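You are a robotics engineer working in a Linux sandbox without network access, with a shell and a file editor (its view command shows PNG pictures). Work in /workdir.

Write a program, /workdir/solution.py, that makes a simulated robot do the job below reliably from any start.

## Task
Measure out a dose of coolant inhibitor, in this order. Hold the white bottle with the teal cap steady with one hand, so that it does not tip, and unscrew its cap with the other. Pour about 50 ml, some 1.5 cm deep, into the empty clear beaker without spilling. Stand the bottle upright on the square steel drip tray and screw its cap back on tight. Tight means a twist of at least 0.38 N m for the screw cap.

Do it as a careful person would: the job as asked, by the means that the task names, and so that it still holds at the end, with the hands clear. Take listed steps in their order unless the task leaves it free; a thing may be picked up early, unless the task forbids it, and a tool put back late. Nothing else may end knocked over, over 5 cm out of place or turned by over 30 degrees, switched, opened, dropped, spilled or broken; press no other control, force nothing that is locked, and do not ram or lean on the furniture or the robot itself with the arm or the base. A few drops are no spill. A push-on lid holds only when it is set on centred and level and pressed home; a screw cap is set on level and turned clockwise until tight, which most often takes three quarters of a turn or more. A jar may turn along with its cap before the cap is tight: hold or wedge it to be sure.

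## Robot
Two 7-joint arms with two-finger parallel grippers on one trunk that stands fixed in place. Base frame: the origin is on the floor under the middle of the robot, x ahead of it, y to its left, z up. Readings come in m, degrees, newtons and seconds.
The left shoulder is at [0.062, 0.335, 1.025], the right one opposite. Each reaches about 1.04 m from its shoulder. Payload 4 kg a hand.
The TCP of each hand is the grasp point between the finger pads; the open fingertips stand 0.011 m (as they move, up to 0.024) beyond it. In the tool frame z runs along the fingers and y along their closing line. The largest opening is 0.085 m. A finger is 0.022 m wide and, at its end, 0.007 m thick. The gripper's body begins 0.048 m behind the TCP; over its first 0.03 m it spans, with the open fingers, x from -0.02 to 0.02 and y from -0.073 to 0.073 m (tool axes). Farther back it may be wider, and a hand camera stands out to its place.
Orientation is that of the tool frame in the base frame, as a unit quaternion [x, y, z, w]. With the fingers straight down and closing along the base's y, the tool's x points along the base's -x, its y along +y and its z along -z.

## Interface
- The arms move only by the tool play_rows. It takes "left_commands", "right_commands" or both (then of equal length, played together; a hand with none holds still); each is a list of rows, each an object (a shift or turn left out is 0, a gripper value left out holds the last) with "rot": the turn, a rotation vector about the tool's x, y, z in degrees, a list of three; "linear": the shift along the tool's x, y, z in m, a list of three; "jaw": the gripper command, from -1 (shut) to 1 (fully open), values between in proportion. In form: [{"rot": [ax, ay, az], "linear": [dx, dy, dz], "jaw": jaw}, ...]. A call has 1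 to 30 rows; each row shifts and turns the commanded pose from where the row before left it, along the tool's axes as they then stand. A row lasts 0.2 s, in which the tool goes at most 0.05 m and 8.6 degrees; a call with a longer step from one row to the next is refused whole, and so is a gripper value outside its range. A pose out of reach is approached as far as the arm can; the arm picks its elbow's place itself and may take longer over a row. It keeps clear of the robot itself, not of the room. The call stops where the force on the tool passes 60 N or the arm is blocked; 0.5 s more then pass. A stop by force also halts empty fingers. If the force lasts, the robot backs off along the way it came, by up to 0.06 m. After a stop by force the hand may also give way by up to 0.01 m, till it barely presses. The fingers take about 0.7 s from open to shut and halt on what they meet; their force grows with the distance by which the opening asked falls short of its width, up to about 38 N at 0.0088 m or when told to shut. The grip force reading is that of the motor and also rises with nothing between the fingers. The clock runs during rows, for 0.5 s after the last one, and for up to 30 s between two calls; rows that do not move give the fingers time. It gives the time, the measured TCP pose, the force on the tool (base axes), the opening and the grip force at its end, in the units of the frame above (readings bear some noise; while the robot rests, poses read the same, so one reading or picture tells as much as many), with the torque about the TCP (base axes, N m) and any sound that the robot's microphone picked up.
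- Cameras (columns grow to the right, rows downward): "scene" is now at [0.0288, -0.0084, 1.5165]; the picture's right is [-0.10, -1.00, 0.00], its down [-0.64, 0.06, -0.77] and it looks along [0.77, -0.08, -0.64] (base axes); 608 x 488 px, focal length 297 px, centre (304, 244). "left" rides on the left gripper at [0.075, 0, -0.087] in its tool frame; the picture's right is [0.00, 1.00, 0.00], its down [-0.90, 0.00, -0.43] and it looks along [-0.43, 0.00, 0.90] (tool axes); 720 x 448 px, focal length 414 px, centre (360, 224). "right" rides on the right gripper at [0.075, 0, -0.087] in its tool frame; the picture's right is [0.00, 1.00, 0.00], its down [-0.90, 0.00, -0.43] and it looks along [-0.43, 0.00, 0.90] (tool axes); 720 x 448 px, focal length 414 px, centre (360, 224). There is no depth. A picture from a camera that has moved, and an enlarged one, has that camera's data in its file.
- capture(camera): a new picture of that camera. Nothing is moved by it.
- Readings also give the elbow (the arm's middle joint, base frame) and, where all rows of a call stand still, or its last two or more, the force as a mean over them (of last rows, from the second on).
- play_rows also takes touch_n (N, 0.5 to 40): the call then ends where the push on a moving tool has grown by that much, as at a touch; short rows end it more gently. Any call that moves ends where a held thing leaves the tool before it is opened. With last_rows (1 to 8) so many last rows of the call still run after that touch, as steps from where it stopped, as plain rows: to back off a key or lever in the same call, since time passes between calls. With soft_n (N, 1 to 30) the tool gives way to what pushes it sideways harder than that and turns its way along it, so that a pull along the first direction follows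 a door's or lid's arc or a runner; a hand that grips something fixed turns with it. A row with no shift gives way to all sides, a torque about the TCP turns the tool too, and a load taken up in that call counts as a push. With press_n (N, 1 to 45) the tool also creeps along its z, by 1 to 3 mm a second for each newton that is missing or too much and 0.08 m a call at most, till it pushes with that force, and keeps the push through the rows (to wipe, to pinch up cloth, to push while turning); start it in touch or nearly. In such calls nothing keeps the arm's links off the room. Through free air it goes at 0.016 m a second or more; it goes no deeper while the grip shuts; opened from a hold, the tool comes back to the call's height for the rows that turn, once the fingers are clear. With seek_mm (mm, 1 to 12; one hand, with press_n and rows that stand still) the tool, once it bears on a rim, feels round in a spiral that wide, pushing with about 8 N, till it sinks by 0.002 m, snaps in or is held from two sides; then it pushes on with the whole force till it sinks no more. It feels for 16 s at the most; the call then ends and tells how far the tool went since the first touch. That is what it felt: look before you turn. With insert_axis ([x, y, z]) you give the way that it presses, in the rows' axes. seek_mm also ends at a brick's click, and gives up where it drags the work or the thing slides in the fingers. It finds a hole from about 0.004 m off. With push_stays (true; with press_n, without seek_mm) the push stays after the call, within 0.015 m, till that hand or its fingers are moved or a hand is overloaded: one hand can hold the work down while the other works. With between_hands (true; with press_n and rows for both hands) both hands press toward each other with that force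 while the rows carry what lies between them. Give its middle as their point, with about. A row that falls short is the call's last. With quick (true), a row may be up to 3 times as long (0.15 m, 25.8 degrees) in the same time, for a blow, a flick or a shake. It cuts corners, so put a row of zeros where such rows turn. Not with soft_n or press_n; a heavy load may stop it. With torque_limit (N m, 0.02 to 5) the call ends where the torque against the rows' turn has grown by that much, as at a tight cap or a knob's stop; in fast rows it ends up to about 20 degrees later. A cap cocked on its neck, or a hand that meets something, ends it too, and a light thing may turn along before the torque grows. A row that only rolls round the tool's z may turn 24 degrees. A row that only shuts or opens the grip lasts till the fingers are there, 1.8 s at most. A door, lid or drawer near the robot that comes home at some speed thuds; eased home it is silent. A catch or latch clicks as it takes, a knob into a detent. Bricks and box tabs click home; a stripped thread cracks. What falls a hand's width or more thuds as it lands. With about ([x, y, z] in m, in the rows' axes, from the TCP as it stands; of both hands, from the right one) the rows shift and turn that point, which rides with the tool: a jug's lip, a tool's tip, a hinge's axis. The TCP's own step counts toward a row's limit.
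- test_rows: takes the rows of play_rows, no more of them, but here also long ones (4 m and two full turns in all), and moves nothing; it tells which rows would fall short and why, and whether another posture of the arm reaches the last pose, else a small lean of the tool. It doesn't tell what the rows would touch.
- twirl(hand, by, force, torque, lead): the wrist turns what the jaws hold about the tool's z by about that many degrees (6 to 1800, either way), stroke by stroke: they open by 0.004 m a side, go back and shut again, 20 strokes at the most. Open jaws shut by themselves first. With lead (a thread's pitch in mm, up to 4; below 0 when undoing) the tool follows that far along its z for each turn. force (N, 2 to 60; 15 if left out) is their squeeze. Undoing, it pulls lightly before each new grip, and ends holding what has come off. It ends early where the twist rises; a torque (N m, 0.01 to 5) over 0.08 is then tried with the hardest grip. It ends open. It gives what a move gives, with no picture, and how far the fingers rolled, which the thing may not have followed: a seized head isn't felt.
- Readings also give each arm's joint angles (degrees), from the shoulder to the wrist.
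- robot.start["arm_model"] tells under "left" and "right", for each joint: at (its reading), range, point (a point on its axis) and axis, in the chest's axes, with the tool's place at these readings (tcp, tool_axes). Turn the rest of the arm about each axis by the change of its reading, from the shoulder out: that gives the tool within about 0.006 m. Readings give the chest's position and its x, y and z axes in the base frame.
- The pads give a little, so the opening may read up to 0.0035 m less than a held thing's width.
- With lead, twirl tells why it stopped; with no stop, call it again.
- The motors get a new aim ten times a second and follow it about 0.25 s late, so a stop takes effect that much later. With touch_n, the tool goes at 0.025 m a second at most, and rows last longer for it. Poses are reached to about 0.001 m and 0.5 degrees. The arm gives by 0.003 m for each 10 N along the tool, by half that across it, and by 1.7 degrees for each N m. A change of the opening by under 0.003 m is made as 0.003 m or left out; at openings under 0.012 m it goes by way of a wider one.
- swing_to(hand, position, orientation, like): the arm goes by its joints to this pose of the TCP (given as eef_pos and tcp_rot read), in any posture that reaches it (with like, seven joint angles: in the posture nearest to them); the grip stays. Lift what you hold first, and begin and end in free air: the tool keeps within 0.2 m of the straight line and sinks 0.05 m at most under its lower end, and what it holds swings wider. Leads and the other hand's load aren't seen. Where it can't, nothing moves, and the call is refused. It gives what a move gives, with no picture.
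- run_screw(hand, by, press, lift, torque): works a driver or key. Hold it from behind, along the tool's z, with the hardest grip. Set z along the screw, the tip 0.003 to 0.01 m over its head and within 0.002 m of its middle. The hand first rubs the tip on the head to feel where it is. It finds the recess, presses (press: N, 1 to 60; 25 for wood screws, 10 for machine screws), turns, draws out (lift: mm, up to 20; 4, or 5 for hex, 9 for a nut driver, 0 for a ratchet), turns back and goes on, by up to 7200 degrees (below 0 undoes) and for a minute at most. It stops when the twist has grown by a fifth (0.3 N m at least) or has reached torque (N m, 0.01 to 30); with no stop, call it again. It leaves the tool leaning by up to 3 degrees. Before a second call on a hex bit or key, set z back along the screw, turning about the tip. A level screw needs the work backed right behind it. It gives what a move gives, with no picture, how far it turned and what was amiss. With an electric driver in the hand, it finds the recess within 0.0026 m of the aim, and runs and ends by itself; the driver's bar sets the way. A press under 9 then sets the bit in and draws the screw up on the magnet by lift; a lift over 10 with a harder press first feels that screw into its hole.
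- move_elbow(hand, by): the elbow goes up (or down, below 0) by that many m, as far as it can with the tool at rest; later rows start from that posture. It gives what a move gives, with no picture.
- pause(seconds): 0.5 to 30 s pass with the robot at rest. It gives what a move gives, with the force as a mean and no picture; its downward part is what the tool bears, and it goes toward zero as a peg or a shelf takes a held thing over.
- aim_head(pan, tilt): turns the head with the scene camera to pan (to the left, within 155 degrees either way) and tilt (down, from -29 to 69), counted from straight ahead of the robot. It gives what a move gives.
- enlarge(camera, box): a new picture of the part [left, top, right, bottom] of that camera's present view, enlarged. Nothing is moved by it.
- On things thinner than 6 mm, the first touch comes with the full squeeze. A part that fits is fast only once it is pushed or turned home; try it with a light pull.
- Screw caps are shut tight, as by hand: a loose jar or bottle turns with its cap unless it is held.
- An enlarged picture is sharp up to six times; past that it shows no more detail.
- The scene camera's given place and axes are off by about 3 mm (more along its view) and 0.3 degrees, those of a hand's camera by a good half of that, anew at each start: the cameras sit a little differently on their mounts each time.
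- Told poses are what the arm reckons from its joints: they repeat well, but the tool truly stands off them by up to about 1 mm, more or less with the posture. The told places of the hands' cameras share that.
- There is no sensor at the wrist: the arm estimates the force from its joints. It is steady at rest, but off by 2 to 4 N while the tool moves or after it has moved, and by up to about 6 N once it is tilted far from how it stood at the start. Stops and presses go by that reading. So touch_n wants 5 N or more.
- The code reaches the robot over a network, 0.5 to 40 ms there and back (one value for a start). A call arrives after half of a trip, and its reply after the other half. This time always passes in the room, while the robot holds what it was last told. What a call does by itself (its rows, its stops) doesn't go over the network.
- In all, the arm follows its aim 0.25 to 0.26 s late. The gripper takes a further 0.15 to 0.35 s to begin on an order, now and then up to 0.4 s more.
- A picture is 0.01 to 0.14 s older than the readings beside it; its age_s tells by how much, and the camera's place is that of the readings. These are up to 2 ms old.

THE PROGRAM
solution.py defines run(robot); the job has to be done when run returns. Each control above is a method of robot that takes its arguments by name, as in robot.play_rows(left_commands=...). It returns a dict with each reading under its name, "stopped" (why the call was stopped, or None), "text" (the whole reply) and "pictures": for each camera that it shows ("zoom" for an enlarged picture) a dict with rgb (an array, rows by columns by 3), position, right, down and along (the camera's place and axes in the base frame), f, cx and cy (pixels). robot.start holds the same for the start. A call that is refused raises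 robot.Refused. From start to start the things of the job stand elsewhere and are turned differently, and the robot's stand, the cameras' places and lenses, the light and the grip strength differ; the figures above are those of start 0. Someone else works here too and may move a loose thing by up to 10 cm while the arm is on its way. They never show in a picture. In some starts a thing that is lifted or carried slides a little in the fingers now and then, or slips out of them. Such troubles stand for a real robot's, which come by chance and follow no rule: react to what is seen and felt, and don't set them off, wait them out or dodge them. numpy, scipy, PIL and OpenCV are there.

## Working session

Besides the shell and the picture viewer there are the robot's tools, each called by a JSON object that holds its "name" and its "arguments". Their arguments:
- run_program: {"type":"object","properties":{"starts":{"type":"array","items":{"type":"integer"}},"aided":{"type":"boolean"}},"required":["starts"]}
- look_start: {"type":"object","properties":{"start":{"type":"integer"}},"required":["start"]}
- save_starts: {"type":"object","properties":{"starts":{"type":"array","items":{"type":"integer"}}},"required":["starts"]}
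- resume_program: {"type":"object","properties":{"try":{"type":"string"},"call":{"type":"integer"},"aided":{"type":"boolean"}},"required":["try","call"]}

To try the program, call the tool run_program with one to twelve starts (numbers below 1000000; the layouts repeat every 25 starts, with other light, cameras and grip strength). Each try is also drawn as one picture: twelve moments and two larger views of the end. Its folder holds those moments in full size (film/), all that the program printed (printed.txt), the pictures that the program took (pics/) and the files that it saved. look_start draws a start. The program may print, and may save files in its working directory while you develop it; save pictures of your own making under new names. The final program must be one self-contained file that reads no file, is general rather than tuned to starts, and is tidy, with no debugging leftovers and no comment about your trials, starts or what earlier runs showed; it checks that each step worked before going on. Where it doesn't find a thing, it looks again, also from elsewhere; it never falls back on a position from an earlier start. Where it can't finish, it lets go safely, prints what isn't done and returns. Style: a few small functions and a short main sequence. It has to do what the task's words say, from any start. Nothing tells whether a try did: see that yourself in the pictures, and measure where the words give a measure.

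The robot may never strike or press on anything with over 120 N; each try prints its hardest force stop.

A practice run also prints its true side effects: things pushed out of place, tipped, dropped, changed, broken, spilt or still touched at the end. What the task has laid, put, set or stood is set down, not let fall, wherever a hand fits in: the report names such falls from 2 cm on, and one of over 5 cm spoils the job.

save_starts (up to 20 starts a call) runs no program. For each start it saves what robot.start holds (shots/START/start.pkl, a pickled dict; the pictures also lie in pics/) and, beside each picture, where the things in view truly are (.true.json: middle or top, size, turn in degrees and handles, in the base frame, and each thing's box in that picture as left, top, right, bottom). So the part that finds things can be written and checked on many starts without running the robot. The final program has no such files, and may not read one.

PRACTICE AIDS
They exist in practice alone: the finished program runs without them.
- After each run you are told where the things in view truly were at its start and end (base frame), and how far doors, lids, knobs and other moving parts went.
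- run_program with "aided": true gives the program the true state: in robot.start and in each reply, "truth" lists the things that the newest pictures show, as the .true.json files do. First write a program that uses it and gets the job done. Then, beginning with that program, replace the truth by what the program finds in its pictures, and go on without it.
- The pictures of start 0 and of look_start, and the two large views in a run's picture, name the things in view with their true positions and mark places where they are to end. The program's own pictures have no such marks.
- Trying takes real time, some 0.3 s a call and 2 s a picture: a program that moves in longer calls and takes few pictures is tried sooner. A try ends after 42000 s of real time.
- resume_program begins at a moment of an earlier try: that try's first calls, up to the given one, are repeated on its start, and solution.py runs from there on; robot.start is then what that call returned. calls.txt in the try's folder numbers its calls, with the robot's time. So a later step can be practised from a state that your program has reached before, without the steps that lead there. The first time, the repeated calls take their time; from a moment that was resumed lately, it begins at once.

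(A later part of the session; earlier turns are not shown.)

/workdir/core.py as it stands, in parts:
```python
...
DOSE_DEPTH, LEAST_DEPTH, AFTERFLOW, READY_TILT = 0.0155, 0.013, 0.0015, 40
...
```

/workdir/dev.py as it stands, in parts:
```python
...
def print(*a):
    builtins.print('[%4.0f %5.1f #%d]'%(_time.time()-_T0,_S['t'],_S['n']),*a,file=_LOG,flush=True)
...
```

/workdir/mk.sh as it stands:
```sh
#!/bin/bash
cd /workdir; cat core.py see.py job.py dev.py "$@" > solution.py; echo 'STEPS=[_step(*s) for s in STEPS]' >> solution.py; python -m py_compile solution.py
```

```bash
cd /workdir && sed -n '/dry pour/,$p' runs/021_start21/log.txt | cut -c1-210; sed -n '/stand the bottle on/,$p' runs/021_start8/log.txt | cut -c1-210 | head -40
```

```text
[ 245 116.3 #77] == dry pour
[ 250 118.1 #79] follow_slide 0.8 slide [0.8, -0.2, -0.1] lean 0.0 tilt 0 err [-2.2, -2.6, -0.4]
[ 254 119.9 #81] fit_held_bottle q0.24
[ 254 119.9 #81] follow_slide inf slide [0.8, -0.2, -0.1] lean 0.0 tilt 0 err [-8.0, -8.8, 60.9]
[ 258 121.3 #82]    ! play_rows stopped in row 3 (right hand): the force on the tool changed by as much as was asked; the commanded pose now l []
[ 260 122.6 #83]    ! play_rows stopped in row 4 (right hand): the force on the tool changed by as much as was asked; the commanded pose now l []
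[ 260 122.6 #83] lower right dz 61.0
[ 272 126.0 #86] fit_beaker [642.0, -342.0, 860.0] q-0.05 moved [-35.7, -109.1, 0.0] err [-44.8, -108.3, 0.0]
[ 294 132.2 #88] fit_beaker [678.0, -233.0, 860.0] q0.72 moved  err [-9.1, 0.9, 0.0]
[ 295 132.2 #89] fit_bottle [670.0, 38.0, 860.0] q0.88 moved [0.4, 7.9, 0.0] err [-6.5, 0.6, 0.0]
[ 296 132.2 #90] way_in 45
[ 313 137.6 #92] fit_bottle [676.0, 37.0, 860.0] q0.85 moved [5.4, -0.5, 0.0] err [-1.2, 0.1, 0.0]
[ 321 139.4 #94] fit_bottle [677.0, 38.0, 860.0] q0.88 moved [0.9, 1.1, 0.0] err [-0.3, 1.2, 0.0]
[ 325 140.5 #96] fit_bottle [676.0, 38.0, 860.0] q0.91 moved [-0.9, -0.6, 0.0] err [-1.2, 0.6, 0.0]
[ 331 141.7 #98] fit_bottle [676.0, 38.0, 860.0] q0.89 moved [0.5, 0.3, 0.0] err [-0.7, 0.8, 0.0]
[ 337 143.6 #100] close_in True r [675.9, 37.1, 860.6] az44.8 F[3.2, -0.9, 1.6] T[0.05, 0.02, 0.73] w0.0655 q[-1, 59, -32, 109, 24, -54, 19]
[ 342 145.6 #102] follow_slide 0.2 slide [-0.2, -0.2, -0.1] lean 0.2 tilt 0 err [-1.1, -1.6, 0.5]
[ 354 150.2 #106] MOVED fake beaker [-1.0, -66.0, 0.0]
[ 373 157.4 #111] fit_beaker [652.0, -295.0, 860.0] q0.00 moved [-24.2, 4.1, 0.0] err [-34.8, -60.6, 0.0]
[ 379 159.9 #113] fit_beaker [678.0, -233.0, 860.0] q0.98 moved [1.5, 65.3, 0.0] err [-9.0, 0.7, 0.0]
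[ 385 162.1 #116] follow_slide 9.4 slide [4.2, -1.3, -8.9] lean -5.2 tilt 5 err [-1.2, -1.3, 0.8]
[ 392 164.7 #118] fit_beaker [678.0, -233.0, 860.0] q0.98 moved [0.0, 0.0, 0.0] err [-9.0, 0.7, 0.0]
[ 392 164.7 #118] line_up az 3.008495652928641 r [684.9, -368.8, 1002.5] az3.0 F[4.2, 1.3, -0.4] T[0.38, 0.12, -0.08] w0.0652 q[-1, 27, -12, 127, -21, -55, 55]
[ 398 167.1 #119] == stand the bottle on the tray
[ 398 167.1 #120] way_in 60
[ 418 174.7 #124] fit_tray [770.0, 296.0, 867.0] q0.98 moved [-28.4, -67.0, 0.0] err [-3.9, 1.0, 7.0]
[ 419 174.7 #125] way_in 55
[ 426 177.3 #128] fit_tray [769.0, 295.0, 867.0] q0.98 moved [-0.9, -0.9, 0.0] err [-4.8, 0.1, 7.0]
[ 445 184.5 #134]    ! play_rows stopped in row 10 (right hand): the force on the tool changed by as much as was asked; the commanded pose now  []
[ 445 184.5 #134] lower right dz 1.9
[ 450 186.4 #137] fit_bottle [743.0, 274.0, 867.0] q0.96 moved [-0.5, 1.2, 0.0] err [-1.5, 0.9, -1.0]
[ 455 188.2 #139] close_in True r [744.2, 272.6, 866.9] az55.3 F[3.3, 0.8, 1.5] T[-0.16, 0.11, 0.58] w0.0652 q[12, 81, -61, 64, 18, -18, 47]
[ 455 188.2 #139] == screw the cap on tight
[ 456 188.2 #140] stroke_ends [-53.  43.]
[ 470 193.6 #143] fit_cap [698.0, 229.0, 907.0] q0.86 moved [-2.9, -2.3, 4.4] err [-0.4, -0.3, 0.9]
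[ 470 193.6 #143] fit_neck [745.0, 273.0, 867.0] q0.96 moved [1.2, 0.9, 0.0] err [0.4, 0.5, -1.0]
[ 481 198.0 #145]    ! play_rows stopped in row 7 (left hand): the force on the tool changed by as much as was asked; the commanded pose now li []
[ 484 199.3 #146]    ! play_rows stopped in row 4 (left hand): the force on the tool changed by as much as was asked; the commanded pose now li []
[ 484 199.3 #146] lower left dz 10.4
[ 519 212.5 #147]    ! play_rows stopped in row 5 (left hand): it sank and bears again, or is held from two sides; the commanded pose is now th []
[ 520 212.5 #148] feel_cap_on False [-2.0, 2.2, 4.4] cap-b [0.0, 0.0, 9.0] yaw -86.0/-22.0 tilt 5/0 bz 0.868
[ 530 216.7 #151]    ! play_rows stopped in row 9 (left hand): the force on the tool changed by as much as was asked; the commanded pose now li []
[ 534 218.0 #152]    ! play_rows stopped in row 4 (left hand): the force on the tool changed by as much as was asked; the commanded pose now li []
[ 534 218.0 #152] lower left dz 7.6
[ 544 222.4 #155]    ! play_rows stopped in row 8 (left hand): the force on the tool changed by as much as was asked; the commanded pose now li []
[ 547 223.6 #156]    ! play_rows stopped in row 4 (left hand): the force on the tool changed by as much as was asked; the commanded pose now li []
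[ 547 223.6 #156] lower left dz 11.7
[ 550 224.7 #157] level_cap lean now -8.6
[ 554 225.8 #159] fit_cap [699.0, 231.0, 909.0] q0.85 moved [-0.4, -1.2, 6.0] err [0.2, 0.6, 0.5]
[ 554 225.8 #159] fit_neck [745.0, 274.0, 867.0] q0.97 moved [0.8, 1.7, 0.0] err [-0.1, 0.4, -1.0]
[ 565 230.2 #161]    ! play_rows stopped in row 10 (left hand): the force on the tool changed by as much as was asked; the commanded pose now l []
[ 565 230.2 #161] lower left dz 1.9
[ 566 230.2 #162] feel_cap_on True [1.2, -0.7, 1.9] cap-b [0.0, 0.0, 3.0] yaw -86.0/-22.0 tilt 0/0 bz 0.868
[ 572 232.4 #165] fit_cap [745.0, 274.0, 871.0] q0.95 moved [-0.4, -0.6, 4.2] err [-0.5, -0.2, 0.2]
[ 573 232.4 #166] seat_cap l [745.7, 274.6, 902.1] az42.9 F[1.2, 0.6, 1.5] T[-0.27, 0.16, 0.1] w0.0680 q[23, 41, 17, 50, 14, 73, -57] | R F[3.8, -1.1, 0.1] T[0.25, -0.19, 0.78]
          cap-b [1.0, 0.0, 3.0] yaw -86.0/-22.0 tilt 0/0 bz 0.868
[ 598 241.1 #170] twist l [745.2, 273.8, 869.0] az-53.6 F[-0.4, -3.1, 0.9] T[-0.01, -0.02, -0.04] w0.0464 q[-20, 45, -31, 52, -3, 68, 54] | R F[4.0, 2.2, 2.0] T[-0.06, 0.14, 0.81]
          cap-b [1.0, 0.0, 3.0] yaw 178.0/-22.0 tilt 0/1 bz 0.868
[ 627 253.6 #175] twist l [744.7, 273.3, 867.9] az-53.5 F[-0.2, -1.5, 0.7] T[0.01, 0.14, -0.04] w0.0464 q[-19, 45, -30, 52, -4, 68, 55] | R F[4.8, 1.4, 1.4] T[0.18, 0.1, 0.76]
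          cap-b [0.0, 1.0, 1.0] yaw 81.0/-22.0 tilt 0/0 bz 0.868
[ 656 267.0 #179]    ! play_rows stopped in row 24 (left hand): the torque grew by the amount asked; the commanded pose is now the measured one []
[ 657 267.0 #180] twist l [745.3, 274.2, 867.6] az-37.8 F[-2.2, -1.0, 0.7] T[-0.03, -0.25, 0.25] w0.0468 q[-16, 39, -24, 63, -4, 56, 40] | R F[4.0, 0.9, 0.1] T[0.21, -0.26, 0.54]
          cap-b [-1.0, 1.0, 1.0] yaw 1.0/-24.0 tilt 1/1 bz 0.868
[ 672 274.2 #184]    ! play_rows stopped in row 3 (left hand): the torque grew by the amount asked; the commanded pose is now the measured one []
[ 673 274.2 #185] twist l [745.2, 273.0, 867.1] az40.8 F[0.8, -1.1, 1.9] T[-0.05, 0.07, 0.32] w0.0468 q[24, 41, 19, 57, 12, 65, -56] | R F[2.0, -0.4, 0.8] T[0.09, -0.11, 0.43]
          cap-b [0.0, 0.0, 1.0] yaw 0.0/-25.0 tilt 0/0 bz 0.868
[ 299 132.4 #96] == stand the bottle on the tray
[ 299 132.4 #97] way_in 50
[ 300 132.4 #98] follow_slide 4.9 slide [1.5, -0.2, -4.8] lean -2.0 tilt 3 err [-4.8, 0.5, -0.3]
[ 312 137.1 #100] fit_tray [645.0, 78.0, 867.0] q0.78 moved [80.7, 40.4, 0.0] err [-7.3, -10.5, 7.0]
[ 312 137.1 #101] way_in 50
[ 318 139.1 #104] fit_tray [646.0, 79.0, 867.0] q0.82 moved [0.9, 1.8, 0.0] err [-6.4, -8.7, 7.0]
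[ 327 142.0 #108] follow_slide 10.8 slide [4.0, 0.1, -10.6] lean -4.5 tilt 3 err [-4.2, -1.6, 0.0]
[ 336 145.9 #110]    ! play_rows stopped in row 10 (right hand): the force on the tool changed by as much as was asked; the commanded pose now  []
[ 336 145.9 #110] lower right dz 1.8
[ 342 147.8 #113] fit_bottle [618.0, 58.0, 867.0] q0.94 moved [1.6, 0.9, 0.0] err [-2.2, 0.2, -1.0]
[ 347 150.1 #115] close_in True r [616.1, 57.3, 866.8] az50.2 F[5.2, -0.9, 2.8] T[-0.26, 0.2, 0.77] w0.0653 q[26, 50, 5, 117, 29, -71, -10]
[ 347 150.1 #115] == screw the cap on tight
[ 348 150.1 #116] stroke_ends [-75.  21.]
[ 362 155.1 #119] fit_cap [559.0, 35.0, 906.0] q0.86 moved [-0.6, -0.3, 4.8] err [0.7, 1.1, 7.2]
[ 363 155.1 #119] fit_neck [621.0, 60.0, 867.0] q0.93 moved [4.8, 2.3, 0.0] err [0.8, 0.5, -1.0]
[ 372 159.0 #121]    ! play_rows stopped in row 8 (left hand): the force on the tool changed by as much as was asked; the commanded pose now li []
[ 375 160.2 #122]    ! play_rows stopped in row 3 (left hand): the force on the tool changed by as much as was asked; the commanded pose now li []
[ 375 160.2 #122] lower left dz 6.5
[ 422 177.3 #124] feel_cap_on False [6.6, -3.3, 6.6] cap-b [3.0, -1.0, 6.0] yaw -80.0/-1.0 tilt 10/1 bz 0.868
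[ 432 181.1 #127]    ! play_rows stopped in row 6 (left hand): the force on the tool changed by as much as was asked; the commanded pose now li []
[ 435 182.4 #128]    ! play_rows stopped in row 4 (left hand): the force on the tool changed by as much as was asked; the commanded pose now li []
[ 435 182.4 #128] lower left dz 19.9
[ 445 186.2 #131]    ! play_rows stopped in row 7 (left hand): the force on the tool changed by as much as was asked; the commanded pose now li []
[ 448 187.3 #132]    ! play_rows stopped in row 3 (left hand): the force on the tool changed by as much as was asked; the commanded pose now li []
[ 448 187.3 #132] lower left dz 14.7
[ 450 188.5 #133] level_cap lean now 9.8
[ 455 189.7 #135] fit_cap [561.0, 35.0, 902.0] q0.87 moved [0.1, 0.8, -0.8] err [-0.2, -0.0, 2.1]
[ 455 189.7 #135] fit_neck [621.0, 60.0, 867.0] q0.94 moved [5.0, 2.9, 0.0] err [1.1, 1.1, -1.0]
[ 464 193.3 #137]    ! play_rows stopped in row 6 (left hand): the force on the tool changed by as much as was asked; the commanded pose now li []
[ 467 194.5 #138]    ! play_rows stopped in row 3 (left hand): the force on the tool changed by as much as was asked; the commanded pose now li []
[ 467 194.5 #138] lower left dz 12.2
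[ 473 197.0 #139]    ! play_rows stopped in row 5 (left hand): it sank and bears again, or is held from two sides; the commanded pose is now th []
[ 474 197.0 #140] feel_cap_on True [-1.4, 0.4, 2.6] cap-b [0.0, 0.0, 3.0] yaw -80.0/-1.0 tilt 0/0 bz 0.868
[ 481 199.5 #143] fit_cap [620.0, 59.0, 873.0] q0.82 moved [-0.7, -0.9, 5.9] err [0.3, 0.2, 1.9]
[ 481 199.5 #144] seat_cap l [620.8, 60.3, 901.9] az21.4 F[2.4, -1.8, 0.7] T[0.13, 0.28, 0.02] w0.0680 q[32, 32, -11, 67, 34, 71, -71] | R F[4.6, -2.0, 1.6] T[-0.29, 0.41, 0.87]
          cap-b [0.0, 0.0, 3.0] yaw -80.0/-1.0 tilt 0/0 bz 0.868
[ 505 208.2 #148] twist l [620.3, 58.3, 869.8] az-74.8 F[1.6, -3.4, 2.2] T[0.0, 0.47, -0.22] w0.0461 q[-15, 44, -59, 69, 16, 62, 42] | R F[5.4, 2.5, 2.1] T[-0.47, 0.58, 0.85]
          cap-b [1.0, 1.0, 3.0] yaw -176.0/-1.0 tilt 1/1 bz 0.868
[ 534 220.5 #153] twist l [619.8, 58.8, 867.8] az-74.7 F[3.5, -4.8, 1.3] T[0.23, 0.62, -0.17] w0.0467 q[-15, 44, -58, 70, 16, 61, 43] | R F[5.1, 1.7, 3.2] T[-0.56, 0.39, 0.7]
          cap-b [0.0, 1.0, 1.0] yaw 88.0/-1.0 tilt 0/0 bz 0.868
```

```bash
cd /workdir && cat > x_top.py <<'E'
_fill=fill; _first=[True]
def fill(rig,beaker,*a):
    global DOSE_DEPTH
    keep=DOSE_DEPTH
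    if _first[0] and beaker[1]<-0.33: DOSE_DEPTH=0.0105; print('MOVED forced short pour')
    _first[0]=False
    try: return _fill(rig,beaker,*a)
    finally: DOSE_DEPTH=keep
E
./mk.sh x_top.py
```

```text
(no output)
```

{"name": "run_program", "arguments": {"starts": [64,65,66,67,68,69,70,71,72,74], "aided": true}}

```text
start 64: the program ran to its end; ended at 275 s after 289 calls; force stops 0; side effects: none; picture: runs/022_start64/film.png
truly, at the start (base frame, m): inhibitor bottle middle [0.718, -0.165, 0.945], turned 15.0 degrees; clean beaker middle [0.708, -0.384, 0.908], turned 27.0 degrees; drip tray top [0.769, 0.285, 0.867], turned -110.0 degrees; screw cap middle [0.718, -0.165, 1.025], turned 15.0 degrees
truly, at the end (base frame, m): inhibitor bottle middle [0.741, 0.264, 0.953], turned 26.0 degrees; clean beaker middle [0.708, -0.384, 0.908], turned 27.0 degrees; drip tray top [0.769, 0.285, 0.867], turned -110.0 degrees; insulated screwdriver middle [0.9, -0.651, 0.874], turned -90.0 degrees; screw cap middle [0.741, 0.264, 1.033], turned 55.0 degrees
truly, parts that move: fuse tester power switch turns from 0 (shut) to 50 (open) degrees: -0 at the start, -0 to -0 on the way, -0 at the end; relay tester test button slides from 0 (shut) to 4 (open) mm: -0 at the start, -0 to -0 on the way, -0 at the end; relay tester volts dial turns from 0 (shut) to 140 (open) degrees: 0 at the start, 0 to 0 on the way, 0 at the end; relay tester power switch turns from 0 (shut) to 50 (open) degrees: -0 at the start, -0 to -0 on the way, -0 at the end; fuse tester test button slides from 0 (shut) to 4 (open) mm: -0 at the start, -0 to -0 on the way, -0 at the end; marker printer power switch turns from 0 (shut) to 50 (open) degrees: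 -0 at the start, -0 to -0 on the way, -0 at the end; marker printer print button slides from 0 (shut) to 4 (open) mm: -0 at the start, -0 to -0 on the way, -0 at the end; lug press ram slides from 0 (shut) to 80 (open) mm: -0 at the start, -0 to -0 on the way, -0 at the end

start 65: the program ran to its end; ended at 481 s after 377 calls; force stops 0; side effects: drip tray is still touched; inhibitor bottle/cap is still touched; picture: runs/022_start65/film.png
truly, at the start (base frame, m): inhibitor bottle middle [0.784, -0.059, 0.945], turned -59.0 degrees; clean beaker middle [0.669, -0.382, 0.908], turned -73.0 degrees; drip tray top [0.771, 0.3, 0.867], turned -173.0 degrees
truly, at the end (base frame, m): inhibitor bottle middle [0.755, 0.277, 0.953], turned -47.0 degrees; clean beaker middle [0.669, -0.382, 0.908], turned -73.0 degrees; drip tray top [0.771, 0.299, 0.867], turned -173.0 degrees; screw cap middle [0.649, 0.171, 1.011], turned -144.0 degrees; drip tray middle [0.771, 0.299, 0.869], turned -173.0 degrees; relay middle [0.95, 0.23, 0.887], turned -90.0 degrees; power lead middle [0.93, 0.41, 0.868], turned -90.0 degrees; relay middle [0.95, 0.155, 0.887], turned -82.0 degrees; relay middle [0.95, 0.08, 0.887], turned -74.0 degrees; power lead middle [1.0, 0.41, 0.868], turned -90.0 degrees; fuse middle [0.872, -0.05, 0.876], turned -90.0 degrees; relay tester power switch middle [1.084, 0.138, 0.912], turned to -0.0 degrees (shut 0.0, open 50.0); fuse middle [0.942, -0.05, 0.874], turned -90.0 degrees; relay tester volts dial middle [1.087, 0.06, 0.92], turned to 0.0 degrees (shut 0.0, open 140.0); lug press ram middle [1.15, 0.41, 1.065], slid to -0.0 (shut 0.0, open 0.08)
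truly, parts that move: relay tester test button slides from 0 (shut) to 4 (open) mm: -0 at the start, -0 to -0 on the way, -0 at the end; fuse tester power switch turns from 0 (shut) to 50 (open) degrees: -0 at the start, -0 to -0 on the way, -0 at the end; relay tester volts dial turns from 0 (shut) to 140 (open) degrees: 0 at the start, 0 to 0 on the way, 0 at the end; relay tester power switch turns from 0 (shut) to 50 (open) degrees: -0 at the start, -0 to -0 on the way, -0 at the end; lug press ram slides from 0 (shut) to 80 (open) mm: -0 at the start, -0 to -0 on the way, -0 at the end

start 66: the program ran to its end; ended at 200 s after 181 calls; force stops 0; side effects: none; picture: runs/022_start66/film.png
truly, at the start (base frame, m): inhibitor bottle middle [0.649, 0.076, 0.945], turned -93.0 degrees; clean beaker middle [0.715, -0.207, 0.908], turned 143.0 degrees; drip tray top [0.728, 0.398, 0.867], turned -71.0 degrees; screw cap middle [0.649, 0.076, 1.025], turned -93.0 degrees
truly, at the end (base frame, m): inhibitor bottle middle [0.705, 0.37, 0.953], turned -92.0 degrees; clean beaker middle [0.715, -0.207, 0.908], turned 143.0 degrees; drip tray top [0.728, 0.398, 0.867], turned -71.0 degrees; screw cap middle [0.705, 0.37, 1.033], turned -54.0 degrees; insulated screwdriver middle [0.9, -0.601, 0.874], turned -90.0 degrees
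truly, parts that move: relay tester volts dial turns from 0 (shut) to 140 (open) degrees: 0 at the start, 0 to 0 on the way, 0 at the end; relay tester test button slides from 0 (shut) to 4 (open) mm: -0 at the start, -0 to -0 on the way, -0 at the end; relay tester power switch turns from 0 (shut) to 50 (open) degrees: -0 at the start, -0 to -0 on the way, -0 at the end; fuse tester power switch turns from 0 (shut) to 50 (open) degrees: -0 at the start, -0 to -0 on the way, -0 at the end; fuse tester test button slides from 0 (shut) to 4 (open) mm: -0 at the start, -0 to -0 on the way, -0 at the end; marker printer power switch turns from 0 (shut) to 50 (open) degrees: -0 at the start, -0 to -0 on the way, -0 at the end

start 67: the program ran to its end; ended at 238 s after 216 calls; force stops 0; side effects: none; picture: runs/022_start67/film.png
truly, at the start (base frame, m): inhibitor bottle middle [0.619, 0.198, 0.945], turned 136.0 degrees; clean beaker middle [0.604, -0.262, 0.908], turned 114.0 degrees; drip tray top [0.673, 0.482, 0.867], turned -133.0 degrees; screw cap middle [0.619, 0.198, 1.025], turned 136.0 degrees
truly, at the end (base frame, m): inhibitor bottle middle [0.655, 0.465, 0.953], turned 143.0 degrees; clean beaker middle [0.604, -0.262, 0.908], turned 114.0 degrees; drip tray top [0.673, 0.482, 0.867], turned -133.0 degrees; screw cap middle [0.655, 0.465, 1.033], turned 173.0 degrees; insulated screwdriver middle [0.85, -0.551, 0.874], turned -90.0 degrees; drip tray middle [0.673, 0.482, 0.869], turned -133.0 degrees; terminal block middle [0.93, -0.55, 0.882], turned -90.0 degrees
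truly, parts that move: relay tester volts dial turns from 0 (shut) to 140 (open) degrees: 0 at the start, 0 to 0 on the way, 0 at the end; relay tester power switch turns from 0 (shut) to 50 (open) degrees: -0 at the start, -0 to -0 on the way, -0 at the end; relay tester test button slides from 0 (shut) to 4 (open) mm: -0 at the start, -0 to -0 on the way, -0 at the end

start 68: the program ran to its end; ended at 299 s after 260 calls; force stops 0; side effects: none; picture: runs/022_start68/film.png
truly, at the start (base frame, m): inhibitor bottle middle [0.708, -0.103, 0.945], turned -77.0 degrees; clean beaker middle [0.712, -0.215, 0.908], turned 104.0 degrees; drip tray top [0.648, 0.206, 0.867], turned -52.0 degrees; screw cap middle [0.708, -0.103, 1.025], turned -77.0 degrees
truly, at the end (base frame, m): inhibitor bottle middle [0.608, 0.178, 0.953], turned 6.0 degrees; clean beaker middle [0.712, -0.215, 0.908], turned 104.0 degrees; drip tray top [0.648, 0.206, 0.867], turned -52.0 degrees; insulated screwdriver middle [0.85, -0.551, 0.874], turned -90.0 degrees; screw cap middle [0.608, 0.178, 1.033], turned 18.0 degrees; terminal block middle [0.93, -0.55, 0.882], turned -90.0 degrees
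truly, parts that move: fuse tester power switch turns from 0 (shut) to 50 (open) degrees: -0 at the start, -0 to -0 on the way, -0 at the end; relay tester test button slides from 0 (shut) to 4 (open) mm: -0 at the start, -0 to -0 on the way, -0 at the end; fuse tester test button slides from 0 (shut) to 4 (open) mm: -0 at the start, -0 to -0 on the way, -0 at the end; relay tester volts dial turns from 0 (shut) to 140 (open) degrees: 0 at the start, 0 to 0 on the way, 0 at the end; relay tester power switch turns from 0 (shut) to 50 (open) degrees: -0 at the start, -0 to -0 on the way, -0 at the end; marker printer power switch turns from 0 (shut) to 50 (open) degrees: -0 at the start, -0 to -0 on the way, -0 at the end

start 69: the program ran to its end; ended at 196 s after 183 calls; force stops 0; side effects: none; picture: runs/022_start69/film.png
truly, at the start (base frame, m): inhibitor bottle middle [0.609, -0.022, 0.945], turned -20.0 degrees; clean beaker middle [0.642, -0.21, 0.908], turned 165.0 degrees; drip tray top [0.664, 0.149, 0.867], turned 171.0 degrees; screw cap middle [0.609, -0.022, 1.025], turned -20.0 degrees
truly, at the end (base frame, m): inhibitor bottle middle [0.628, 0.123, 0.953], turned -13.0 degrees; clean beaker middle [0.642, -0.21, 0.908], turned 165.0 degrees; drip tray top [0.664, 0.149, 0.867], turned 171.0 degrees; insulated screwdriver middle [0.85, -0.601, 0.874], turned -90.0 degrees; terminal block middle [0.93, -0.6, 0.882], turned -90.0 degrees
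truly, parts that move: relay tester test button slides from 0 (shut) to 4 (open) mm: -0 at the start, -0 to -0 on the way, -0 at the end; relay tester volts dial turns from 0 (shut) to 140 (open) degrees: 0 at the start, 0 to 0 on the way, 0 at the end; fuse tester power switch turns from 0 (shut) to 50 (open) degrees: -0 at the start, -0 to -0 on the way, -0 at the end; fuse tester test button slides from 0 (shut) to 4 (open) mm: -0 at the start, -0 to -0 on the way, -0 at the end; relay tester power switch turns from 0 (shut) to 50 (open) degrees: -0 at the start, -0 to -0 on the way, -0 at the end

start 70: the program ran to its end; ended at 200 s after 182 calls; force stops 0; side effects: none; picture: runs/022_start70/film.png
truly, at the start (base frame, m): inhibitor bottle middle [0.756, 0.174, 0.945], turned 171.0 degrees; clean beaker middle [0.742, 0.004, 0.908], turned -131.0 degrees; drip tray top [0.642, 0.377, 0.867], turned 172.0 degrees; screw cap middle [0.756, 0.174, 1.025], turned 171.0 degrees; drip tray middle [0.642, 0.377, 0.869], turned 172.0 degrees
truly, at the end (base frame, m): inhibitor bottle middle [0.624, 0.359, 0.953], turned -158.0 degrees; clean beaker middle [0.742, 0.004, 0.908], turned -131.0 degrees; drip tray top [0.642, 0.377, 0.867], turned 172.0 degrees; screw cap middle [0.624, 0.359, 1.033], turned -150.0 degrees; insulated screwdriver middle [0.85, -0.601, 0.874], turned -90.0 degrees; drip tray middle [0.642, 0.377, 0.869], turned 172.0 degrees; terminal block middle [0.93, -0.6, 0.882], turned -90.0 degrees
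truly, parts that move: relay tester volts dial turns from 0 (shut) to 140 (open) degrees: 0 at the start, 0 to 0 on the way, 0 at the end; relay tester power switch turns from 0 (shut) to 50 (open) degrees: -0 at the start, -0 to -0 on the way, -0 at the end; relay tester test button slides from 0 (shut) to 4 (open) mm: -0 at the start, -0 to -0 on the way, -0 at the end; fuse tester power switch turns from 0 (shut) to 50 (open) degrees: -0 at the start, -0 to -0 on the way, -0 at the end; fuse tester test button slides from 0 (shut) to 4 (open) mm: -0 at the start, -0 to -0 on the way, -0 at the end

start 71: the program ran to its end; ended at 229 s after 211 calls; force stops 0; side effects: none; picture: runs/022_start71/film.png
truly, at the start (base frame, m): inhibitor bottle middle [0.755, -0.035, 0.945], turned -45.0 degrees; clean beaker middle [0.687, -0.234, 0.908], turned -84.0 degrees; drip tray top [0.774, 0.295, 0.867], turned -70.0 degrees; screw cap middle [0.755, -0.035, 1.025], turned -45.0 degrees
truly, at the end (base frame, m): inhibitor bottle middle [0.755, 0.272, 0.953], turned -25.0 degrees; clean beaker middle [0.687, -0.234, 0.908], turned -84.0 degrees; drip tray top [0.774, 0.295, 0.867], turned -70.0 degrees; insulated screwdriver middle [0.9, -0.601, 0.874], turned -90.0 degrees; screw cap middle [0.755, 0.272, 1.033], turned 5.0 degrees
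truly, parts that move: relay tester test button slides from 0 (shut) to 4 (open) mm: -0 at the start, -0 to -0 on the way, -0 at the end; fuse tester power switch turns from 0 (shut) to 50 (open) degrees: -0 at the start, -0 to -0 on the way, -0 at the end; relay tester volts dial turns from 0 (shut) to 140 (open) degrees: 0 at the start, 0 to 0 on the way, 0 at the end; relay tester power switch turns from 0 (shut) to 50 (open) degrees: -0 at the start, -0 to -0 on the way, -0 at the end; fuse tester test button slides from 0 (shut) to 4 (open) mm: -0 at the start, -0 to -0 on the way, -0 at the end; lug press ram slides from 0 (shut) to 80 (open) mm: -0 at the start, -0 to -0 on the way, -0 at the end

start 72: the program ran to its end; ended at 242 s after 255 calls; force stops 0; side effects: none; picture: runs/022_start72/film.png
truly, at the start (base frame, m): inhibitor bottle middle [0.65, -0.198, 0.945], turned 134.0 degrees; clean beaker middle [0.719, -0.492, 0.908], turned -81.0 degrees; drip tray top [0.687, 0.129, 0.867], turned 66.0 degrees; screw cap middle [0.65, -0.198, 1.025], turned 134.0 degrees; drip tray middle [0.687, 0.129, 0.869], turned 66.0 degrees
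truly, at the end (base frame, m): inhibitor bottle middle [0.664, 0.106, 0.953], turned 150.0 degrees; clean beaker middle [0.719, -0.492, 0.908], turned -81.0 degrees; drip tray top [0.687, 0.129, 0.867], turned 66.0 degrees; insulated screwdriver middle [0.85, -0.651, 0.874], turned -90.0 degrees; picking bin middle [0.91, -0.444, 0.895], turned -90.0 degrees; terminal block middle [0.93, -0.65, 0.882], turned -90.0 degrees
truly, parts that move: fuse tester power switch turns from 0 (shut) to 50 (open) degrees: -0 at the start, -0 to -0 on the way, -0 at the end; relay tester test button slides from 0 (shut) to 4 (open) mm: -0 at the start, -0 to -0 on the way, -0 at the end; fuse tester test button slides from 0 (shut) to 4 (open) mm: -0 at the start, -0 to -0 on the way, -0 at the end; relay tester volts dial turns from 0 (shut) to 140 (open) degrees: 0 at the start, 0 to 0 on the way, 0 at the end; relay tester power switch turns from 0 (shut) to 50 (open) degrees: -0 at the start, -0 to -0 on the way, -0 at the end; marker printer power switch turns from 0 (shut) to 50 (open) degrees: -0 at the start, -0 to -0 on the way, -0 at the end; marker printer print button slides from 0 (shut) to 4 (open) mm: -0 at the start, -0 to -0 on the way, -0 at the end

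start 74: the program ran to its end; ended at 246 s after 236 calls; force stops 0; side effects: none; picture: runs/022_start74/film.png
truly, at the start (base frame, m): inhibitor bottle middle [0.85, 0.011, 0.945], turned 173.0 degrees; clean beaker middle [0.771, -0.364, 0.908], turned 38.0 degrees; drip tray top [0.747, 0.282, 0.867], turned 65.0 degrees
truly, at the end (base frame, m): inhibitor bottle middle [0.735, 0.267, 0.953], turned -180.0 degrees; clean beaker middle [0.771, -0.364, 0.908], turned 38.0 degrees; drip tray top [0.747, 0.282, 0.867], turned 65.0 degrees; screw cap middle [0.735, 0.267, 1.033], turned -150.0 degrees; insulated screwdriver middle [0.9, -0.601, 0.874], turned -90.0 degrees
truly, parts that move: relay tester test button slides from 0 (shut) to 4 (open) mm: -0 at the start, -0 to -0 on the way, -0 at the end; relay tester volts dial turns from 0 (shut) to 140 (open) degrees: 0 at the start, 0 to 0 on the way, 0 at the end; fuse tester power switch turns from 0 (shut) to 50 (open) degrees: -0 at the start, -0 to -0 on the way, -0 at the end; relay tester power switch turns from 0 (shut) to 50 (open) degrees: -0 at the start, -0 to -0 on the way, -0 at the end; fuse tester test button slides from 0 (shut) to 4 (open) mm: -0 at the start, -0 to -0 on the way, -0 at the end; marker printer power switch turns from 0 (shut) to 50 (open) degrees: -0 at the start, -0 to -0 on the way, -0 at the end; marker printer print button slides from 0 (shut) to 4 (open) mm: -0 at the start, -0 to -0 on the way, -0 at the end
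```

```bash
cd /workdir; python sm.py 022 | cut -c1-1100; sed -n '/stand the bottle on/,$p' runs/022_start65/log.txt | cut -c1-200 | grep -v "as much as was asked"
```

```text
== 022_start64 1879s: #28 fit_beaker q-0.05; #39 lower right dz 1.5; az0; #81 MOVED forced short pour; #116 slide 1.5 slide [1.4, 1.2, 0.5] lean -0.5 tilt 77; az0; az0; #235 The dose stands 13.5 mm deep.; #246 lower right dz 1.0; #257 lower left dz 1.3; #258 feel_cap_on True [-0.9, -0.2, 1.3] cap-b [0.0, -1.0, 3.0] tilt 0/0
     strokes | -1 -0 -0 | 96 96 93 2  depth 85.1@32.6:0.0 86.9@33.8:0.0 88.1@35.2:7.5 88.1@35.2:9.8 40.0@39.5:11.5 84.0@49.8:11.5 84.4@51.1:11.5 85.8@52.5:11.5 86.4@53.7:11.5 87.2@55.0:12.5 87.2@55.0:13.0 40.3@58.8:13.0 83.5@68.6:12.5 84.0@69.8:12.5 85.1@71.2:12.5 85.7@72.5:12.5 86.6@73.8:12.8 87.6@75.1:13.5 39.9@78.1:13.5
== 022_start65 2574s: #36 lower right dz 0.9; az0; #78 MOVED forced short pour; az0; #192 The dose stands 14.5 mm deep.; #203 lower right dz 1.3; #215 lower left dz 14.6; #217 feel_cap_on False [-3.6, -0.4, 4.8] cap-b [0.0, 1.0, 4.0] tilt 1/1; #221 lower left dz 17.6; #225 lower left dz 17.6; #226 level_cap lean now 0.4; #231 lower left dz 4.9; #233 feel_cap_on False [3.0, -0.1, 5.0] cap-b [0.0, 1.0, 4.0] tilt 1/1; #237 lower left dz 17.8; #241 lower left dz 17.5; #242 level_cap lean now 1.1; #247 lower left dz 14.9; #249 feel_cap_on False [-2.1, 0.6, 5.4] cap-b [1.0, 2.0, 3.0] tilt 1/1; #253 lower left dz 18.1; #257 lower left dz 17.9; #258 level_cap lean now 1.7; #263 lower left dz 15.2; #265 feel_cap_on False [-2.8, -0.5, 4.9] cap-b [0.0, 1.0, 4.0] tilt 1/1; #269 lower left dz 17.5; #273 lower left dz 17.4; #274 level_cap lean now 2.1; #280 lower left dz 4.9; #282 feel_cap_on False [2.0, 2.8, 5.6] cap-b [2.0, 3.0, 3.0] tilt 2/2; #286 lower left dz 19.4; #290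 lower left dz 19.0; #291 level_cap lean now 3.2; #291 seat_cap RAISED Unfinished('the cap does not go onto the neck'); #291 
     strokes | 0 -0 -0 | |  depth 85.3@21.4:1.5 86.7@22.6:8.0 40.0@25.6:9.0 82.8@34.9:9.0 83.8@36.2:9.0 84.8@37.4:9.3 86.1@38.6:10.2 86.1@38.6:11.2 86.1@38.6:11.8 86.1@38.6:12.5 86.1@38.6:12.5 87.1@41.9:13.5 40.3@44.9:14.5
== 022_start66 1251s: az6; #59 slide 1.5 slide [-2.2, 0.4, 0.5] lean 0.7 tilt 40; #127 The dose stands 16.5 mm deep.; #129 slide 3.5 slide [-2.6, 0.7, -0.4] lean -0.7 tilt 1; #134 slide 1.9 slide [-0.8, 0.4, -0.6] lean -0.9 tilt 0; #138 lower right dz 2.1; #149 lower left dz 3.0; #150 feel_cap_on True [1.0, 0.5, 3.0] cap-b [1.0, 1.0, 4.0] tilt 1/1
     strokes | -0 -1 -0 | 96 96 87 2  depth 85.4@01.1:0.0 86.6@02.3:1.7 87.9@03.4:7.5 89.3@04.7:13.5 40.3@07.7:16.5
== 022_start67 1526s: #51 ! play_rows stopped in row 7 (right hand): the held thing left the tool; the commanded pose is now the measured one []; #53 lower right dz 115.7; #56 fit_beaker q-0.01; az0; #97 slide 1.8 slide [0.7, 1.8, -0.4] lean -0.4 tilt 56; #115 fit_held_bottle q0.61; #127 fit_held_bottle q0.65; #162 The dose stands 15.0 mm deep.; #169 slide 3.8 slide [-0.6, 0.3, -3.5] lean -0.7 tilt 1; #173 lower right dz 1.7; #184 lower left dz 2.7; #185 feel_cap_on True [0.4, 0.6, 2.7] cap-b [1.0, 0.0, 3.0] tilt 0/0
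     strokes | -0 0 0 | 96 96 81 3  depth 87.3@36.7:2.5 88.6@37.9:8.0 88.6@37.9:9.5 88.6@37.9:10.5 88.6@37.9:11.8 88.6@37.9:14.0 40.2@43.0:15.0
== 022_start68 1716s: #25 fit_beaker q-0.09; #31 slide 3.1 slide [-0.8, 0.9, -2.4] lean -0.9 tilt 1; #35 lower right dz -0.3; #67 slide 0.3 slide [-0.9, -0.1, 0.2] lean 0.5 tilt 1; #69 fit_held_bottle q0.50; #69 slide 48.6 slide [3.7, 0.2, -48.4] lean 0.4 tilt 0; #70 lower right dz 3.7; #73 fit_beaker q-0.11; #89 slide 0.4 slide [0.7, 0.3, -0.1] lean -0.4 tilt 0; #96 slide 6.7 slide [1.0, -0.6, -6.2] lean -2.7 tilt 3; az5; #101 slide 10.2 slide [1.5, -0.1, -9.5] lean -4.3 tilt 40; #187 The dose stands 14.8 mm deep.; #193 slide 18.9 slide [1.8, 0.1, -17.0] lean -7.7 tilt 3; #197 lower right dz 1.5; #209 lower left dz 4.3; #211 feel_cap_on False [5.1, 0.7, 3.4] cap-b [0.0, 0.0, 4.0] tilt 1/0; #215 lower left dz 16.3; #219 lower left dz 15.5; #220 level_cap lean now 1.3; #224 lower left dz 3.2; #225 feel_cap_on True [-0.1, -0.3, 3.2] cap-b [0.0, 0.0, 4.0] tilt 1/1
     strokes | 0 0 0 | 96 96 64 18 2  depth 87.2@60.7:0.0 89.1@62.0:3.0 89.6@63.1:9.8 89.6@63.1:9.5 89.6@63.1:10.2 89.6@63.1:11.0 89.6@63.1:12.0 89.6@63.1:13.8 40.2@68.4:14.8
== 022_start69 1342s: az4; #90 slide 1.5 slide [1.0, 1.2, 0.4] lean -0.2 tilt 78; #131 The dose stands 15.3 mm deep.; #141 lower right dz 1.4; #152 lower left dz 1.3; #153 feel_cap_on True [0.3, -0.7, 1.3] cap-b [0.0, 0.0, 3.0] tilt 0/0
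     strokes | -0 -0 -0 | 96 96 81 3  depth 87.6@00.8:0.0 88.6@02.0:6.5 89.6@03.2:10.0 89.6@03.2:11.0 89.6@03.2:14.8 40.5@07.2:15.3
== 022_start70 1279s: #12 fit_bottle q0.63; az23; #86 slide 1.5 slide [1.6, 0.1, 0.6] lean -0.2 tilt 73; #129 The dose stands 15.5 mm deep.; #139 lower right dz 0.3; #150 lower left dz 1.0; #151 feel_cap_on True [-1.0, 0.7, 1.0] cap-b [0.0, 0.0, 3.0] tilt 0/0
     strokes | -0 0 0 | 96 96 78 3  depth 87.6@05.6:4.8 88.7@06.8:9.8 88.7@06.8:11.5 88.7@06.8:13.8 40.1@10.5:15.5
== 022_start71 1523s: #27 fit_beaker q0.00; #38 lower right dz 0.0; az3; #121 slide 1.5 slide [0.9, 1.1, 0.6] lean 0.0 tilt 81; #158 The dose stands 14.0 mm deep.; #168 lower right dz 1.7; #179 lower left dz 2.1; #180 feel_cap_on True [-0.5, -1.1, 2.1] cap-b [0.0, 0.0, 3.0] tilt 0/0
     strokes | -0 -0 -0 | 96 96 82 3  depth 85.1@29.5:0.0 86.7@30.7:12.0 88.1@31.9:5.8 89.1@33.0:9.5 89.1@33.0:11.0 89.1@33.0:12.2 40.2@37.1:14.0
== 022_start72 1821s: #34 lower right dz -1.0; az0; #76 MOVED forced short pour; #78 slide 1.9 slide [2.6, 0.9, 1.3] lean -1.4 tilt 40; az0; #202 The dose stands 16.2 mm deep.; #209 slide 0.4 slide [-0.5, -0.1, 0.0] lean 0.2 tilt 0; #213 lower right dz 0.5; #224 lower left dz 1.1; #225 feel_cap_on True [-0.1, 0.6, 1.1] cap-b [0.0, 0.0, 3.0] tilt 0/0
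     strokes | 0 0 -0 | 95 96 81 2  depth 85.4@22.7:7.0 85.4@22.7:22.5 40.1@26.2:6.0 81.5@35.4:5.5 82.4@36.6:6.5 84.0@37.9:6.5 85.3@39.4:6.7 86.5@40.6:9.8 86.5@40.6:9.0 86.5@40.6:11.0 86.5@40.6:10.2 86.5@40.6:12.0 86.5@40.6:11.8 86.5@40.6:11.5 87.4@45.0:14.5 40.1@48.0:16.2
== 022_start74 1690s: #36 lower right dz 1.1; #45 fit_cap q0.43; #65 fit_neck q0.58; az0; #78 MOVED forced short pour; #98 slide 1.7 slide [1.4, 1.2, 0.5] lean -0.2 tilt 64; az0; #180 The dose stands 13.5 mm deep.; #191 lower right dz 0.3; #203 lower left dz 5.9; #205 feel_cap_on True [0.8, 2.3, -4.0] cap-b [1.0, 1.0, 4.0] tilt 1/1
     strokes | -0 -0 -1 | 96 96 83 2  depth 85.1@22.6:0.0 86.6@23.8:9.3 86.6@23.8:7.5 40.3@27.3:9.5 82.7@36.7:10.0 83.8@37.9:10.0 84.7@39.2:9.0 85.6@40.5:9.8 87.1@41.7:12.0 40.3@44.8:13.5
[1512 147.7 #192] == stand the bottle on the tray
[1512 147.7 #193] way_in 55
[1532 156.1 #197] fit_tray [776.0, 298.0, 867.0] q0.97 moved [-0.9, 0.0, 0.0] err [4.6, -1.6, 7.0]
[1551 163.8 #203] lower right dz 1.3
[1557 166.5 #206] fit_bottle [752.0, 276.0, 867.0] q0.95 moved [2.0, 1.0, 0.0] err [-0.8, -2.8, -1.0]
[1562 168.7 #208] close_in True r [749.8, 274.6, 866.6] az54.9 F[3.0, -2.1, 1.5] T[0.1, 0.05, 0.83] w0.0668 q[18, 73, -39, 63, 33, -23, 11]
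[1562 168.7 #208] == screw the cap on tight
[1562 168.7 #209] stroke_ends [-53.  43.]
[1573 173.1 #212] fit_cap [706.0, 234.0, 902.0] q0.76 moved [-0.1, -0.4, -0.3] err [-0.4, 0.0, 3.4]
[1574 173.1 #212] fit_neck [754.0, 281.0, 867.0] q0.87 moved [4.6, 6.8, 0.0] err [1.4, 1.3, -1.0]
[1584 177.7 #215] lower left dz 14.6
[1599 184.3 #216]    ! play_rows stopped in row 5 (left hand): it sank and bears again, or is held from two sides; the commanded pose is now th []
[1600 184.3 #217] feel_cap_on False [-3.6, -0.4, 4.8] cap-b [0.0, 1.0, 4.0] yaw -101.0/-39.0 tilt 1/1 bz 0.868
[1611 189.2 #221] lower left dz 17.6
[1621 194.2 #225] lower left dz 17.6
[1624 195.3 #226] level_cap lean now 0.4
[1627 196.6 #228] fit_cap [706.0, 234.0, 902.0] q0.78 moved [-0.2, -0.3, 0.1] err [-0.4, 0.1, 3.9]
[1627 196.6 #228] fit_neck [753.0, 281.0, 867.0] q0.93 moved [3.1, 6.0, 0.0] err [-0.1, 0.6, -1.0]
[1638 202.0 #231] lower left dz 4.9
[1676 219.1 #233] feel_cap_on False [3.0, -0.1, 5.0] cap-b [0.0, 1.0, 4.0] yaw -101.0/-40.0 tilt 1/1 bz 0.868
[1685 223.9 #237] lower left dz 17.8
[1696 229.0 #241] lower left dz 17.5
[1698 230.1 #242] level_cap lean now 1.1
[1702 231.2 #244] fit_cap [705.0, 234.0, 902.0] q0.81 moved [-0.8, -0.3, 0.3] err [-0.3, -0.3, 3.7]
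[1702 231.2 #244] fit_neck [754.0, 281.0, 867.0] q0.92 moved [3.9, 6.4, 0.0] err [0.7, 0.9, -1.0]
[1711 235.8 #247] lower left dz 14.9
[1724 242.0 #248]    ! play_rows stopped in row 5 (left hand): it sank and bears again, or is held from two sides; the commanded pose is now th []
[1725 242.0 #249] feel_cap_on False [-2.1, 0.6, 5.4] cap-b [1.0, 2.0, 3.0] yaw -100.0/-40.0 tilt 1/1 bz 0.868
[1734 246.8 #253] lower left dz 18.1
[1744 251.7 #257] lower left dz 17.9
[1746 252.8 #258] level_cap lean now 1.7
[1750 254.1 #260] fit_cap [706.0, 234.0, 902.0] q0.81 moved [-0.4, -0.8, -0.3] err [-0.3, -0.3, 3.1]
[1750 254.1 #260] fit_neck [754.0, 283.0, 867.0] q0.91 moved [4.4, 8.1, 0.0] err [1.2, 1.7, -1.0]
[1759 258.7 #263] lower left dz 15.2
[1782 269.1 #264]    ! play_rows stopped in row 5 (left hand): it sank and bears again, or is held from two sides; the commanded pose is now th []
[1783 269.1 #265] feel_cap_on False [-2.8, -0.5, 4.9] cap-b [0.0, 1.0, 4.0] yaw -101.0/-40.0 tilt 1/1 bz 0.868
[1793 274.0 #269] lower left dz 17.5
[1803 279.1 #273] lower left dz 17.4
[1805 280.2 #274] level_cap lean now 2.1
[1809 281.5 #276] fit_cap [706.0, 234.0, 902.0] q0.79 moved [0.0, 0.2, 0.1] err [-0.2, 0.2, 3.7]
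[1809 281.5 #276] fit_neck [753.0, 283.0, 867.0] q0.91 moved [2.8, 8.2, 0.0] err [0.6, 0.8, -1.0]
[1822 288.0 #280] lower left dz 4.9
[1861 305.1 #282] feel_cap_on False [2.0, 2.8, 5.6] cap-b [2.0, 3.0, 3.0] yaw -101.0/-41.0 tilt 2/2 bz 0.868
[1872 310.6 #286] lower left dz 19.4
[1881 315.3 #290] lower left dz 19.0
[1884 316.4 #291] level_cap lean now 3.2
[1884 316.4 #291] seat_cap RAISED Unfinished('the cap does not go onto the neck')
[1884 316.4 #291] Trouble: the cap does not go onto the neck.
[1884 316.4 #291] Not done: screw the cap on tight.
[1884 316.4 #292] stroke_ends [-53.  43.]
[1891 319.3 #295] fit_cap [707.0, 234.0, 902.0] q0.77 moved [-0.9, 0.5, -0.6] err [-0.3, -0.1, 3.2]
[1891 319.3 #295] fit_neck [759.0, 289.0, 867.0] q0.87 moved [8.8, 14.9, 0.0] err [5.6, 6.4, -1.0]
[1901 324.1 #298] lower left dz 16.3
[1940 341.2 #300] feel_cap_on False [-2.4, 2.4, 14.3] cap-b [4.0, 9.0, 13.0] yaw -101.0/-45.0 tilt 1/1 bz 0.868
[1954 347.7 #304] lower left dz 17.4
[1966 353.1 #308] lower left dz 17.2
[1968 354.2 #309] level_cap lean now 3.7
[1972 355.5 #311] fit_cap [706.0, 234.0, 903.0] q0.80 moved [0.2, 0.0, 0.8] err [-0.8, -0.4, 4.0]
[1972 355.5 #311] fit_neck [752.0, 282.0, 867.0] q0.89 moved [1.8, 7.4, 0.0] err [-0.4, -0.1, -1.0]
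[1982 360.2 #314] lower left dz 14.7
[1996 365.7 #315]    ! play_rows stopped in row 5 (left hand): it sank and bears again, or is held from two sides; the commanded pose is now th []
[1997 365.7 #316] feel_cap_on False [-1.7, 0.1, 5.2] cap-b [-1.0, 0.0, 4.0] yaw -100.0/-46.0 tilt 1/1 bz 0.868
[2012 371.2 #320] lower left dz 17.7
[2025 376.4 #324] lower left dz 17.8
[2029 377.5 #325] level_cap lean now 3.2
[2032 378.6 #327] fit_cap [706.0, 233.0, 902.0] q0.82 moved [0.5, 0.5, -0.1] err [-0.2, 0.3, 3.7]
[2033 378.6 #327] fit_neck [753.0, 283.0, 867.0] q0.92 moved [3.0, 8.4, 0.0] err [0.8, 0.9, -1.0]
[2046 383.4 #330] lower left dz 14.3
[2069 391.4 #331]    ! play_rows stopped in row 5 (left hand): it sank and bears again, or is held from two sides; the commanded pose is now th []
[2070 391.4 #332] feel_cap_on False [-2.0, -3.0, 5.1] cap-b [-1.0, -2.0, 3.0] yaw -99.0/-47.0 tilt 1/1 bz 0.868
[2084 396.4 #336] lower left dz 17.5
[2099 401.7 #340] lower left dz 18.0
[2103 402.8 #341] level_cap lean now 2.0
[2108 403.9 #343] fit_cap [705.0, 234.0, 902.0] q0.81 moved [-0.7, 0.8, -0.1] err [-0.7, 0.8, 3.2]
[2108 403.9 #343] fit_neck [754.0, 280.0, 867.0] q0.92 moved [3.8, 5.8, 0.0] err [-0.4, 0.3, -1.0]
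[2159 409.3 #346] lower left dz 4.6
[2414 426.4 #348] feel_cap_on False [-2.7, 1.1, 5.0] cap-b [-1.0, 1.0, 3.0] yaw -101.0/-47.0 tilt 1/1 bz 0.868
[2444 431.6 #352] lower left dz 16.9
[2457 436.9 #356] lower left dz 17.5
[2461 438.8 #357] level_cap lean now 0.9
[2466 440.0 #359] fit_cap [706.0, 233.0, 902.0] q0.79 moved [1.1, -0.6, -0.1] err [-0.9, 0.2, 3.8]
[2466 440.0 #359] fit_neck [755.0, 280.0, 867.0] q0.93 moved [4.9, 5.4, 0.0] err [0.7, -0.1, -1.0]
[2480 446.0 #362] lower left dz 4.6
[2526 463.1 #364] feel_cap_on False [-0.4, -1.0, 4.3] cap-b [0.0, 0.0, 3.0] yaw -100.0/-48.0 tilt 0/0 bz 0.868
[2543 469.7 #368] lower left dz 17.2
[2556 475.1 #372] lower left dz 16.9
[2559 476.2 #373] level_cap lean now 1.3
[2559 476.2 #373] seat_cap RAISED Unfinished('the cap does not go onto the neck')
[2559 476.2 #373] Trouble: the cap does not go onto the neck.
[2569 479.5 #375]    ! play_rows None [('left hand out of reach, approached as far as the arm can', 'row 14 (row 14: the arm would meet the other arm; short by 0.028 m and 0.0 degrees)')]
[2569 479.5 #375] Trouble: the left hand did not arrive (out of reach).
[2574 481.4 #377]    ! play_rows None [('right hand out of reach, approached as far as the arm can', 'row 1 (row 1: the arm would meet the other arm; short by 0.019 m and 2.0 degrees)')]
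[2574 481.4 #377] Trouble: the right hand did not arrive (out of reach).
```

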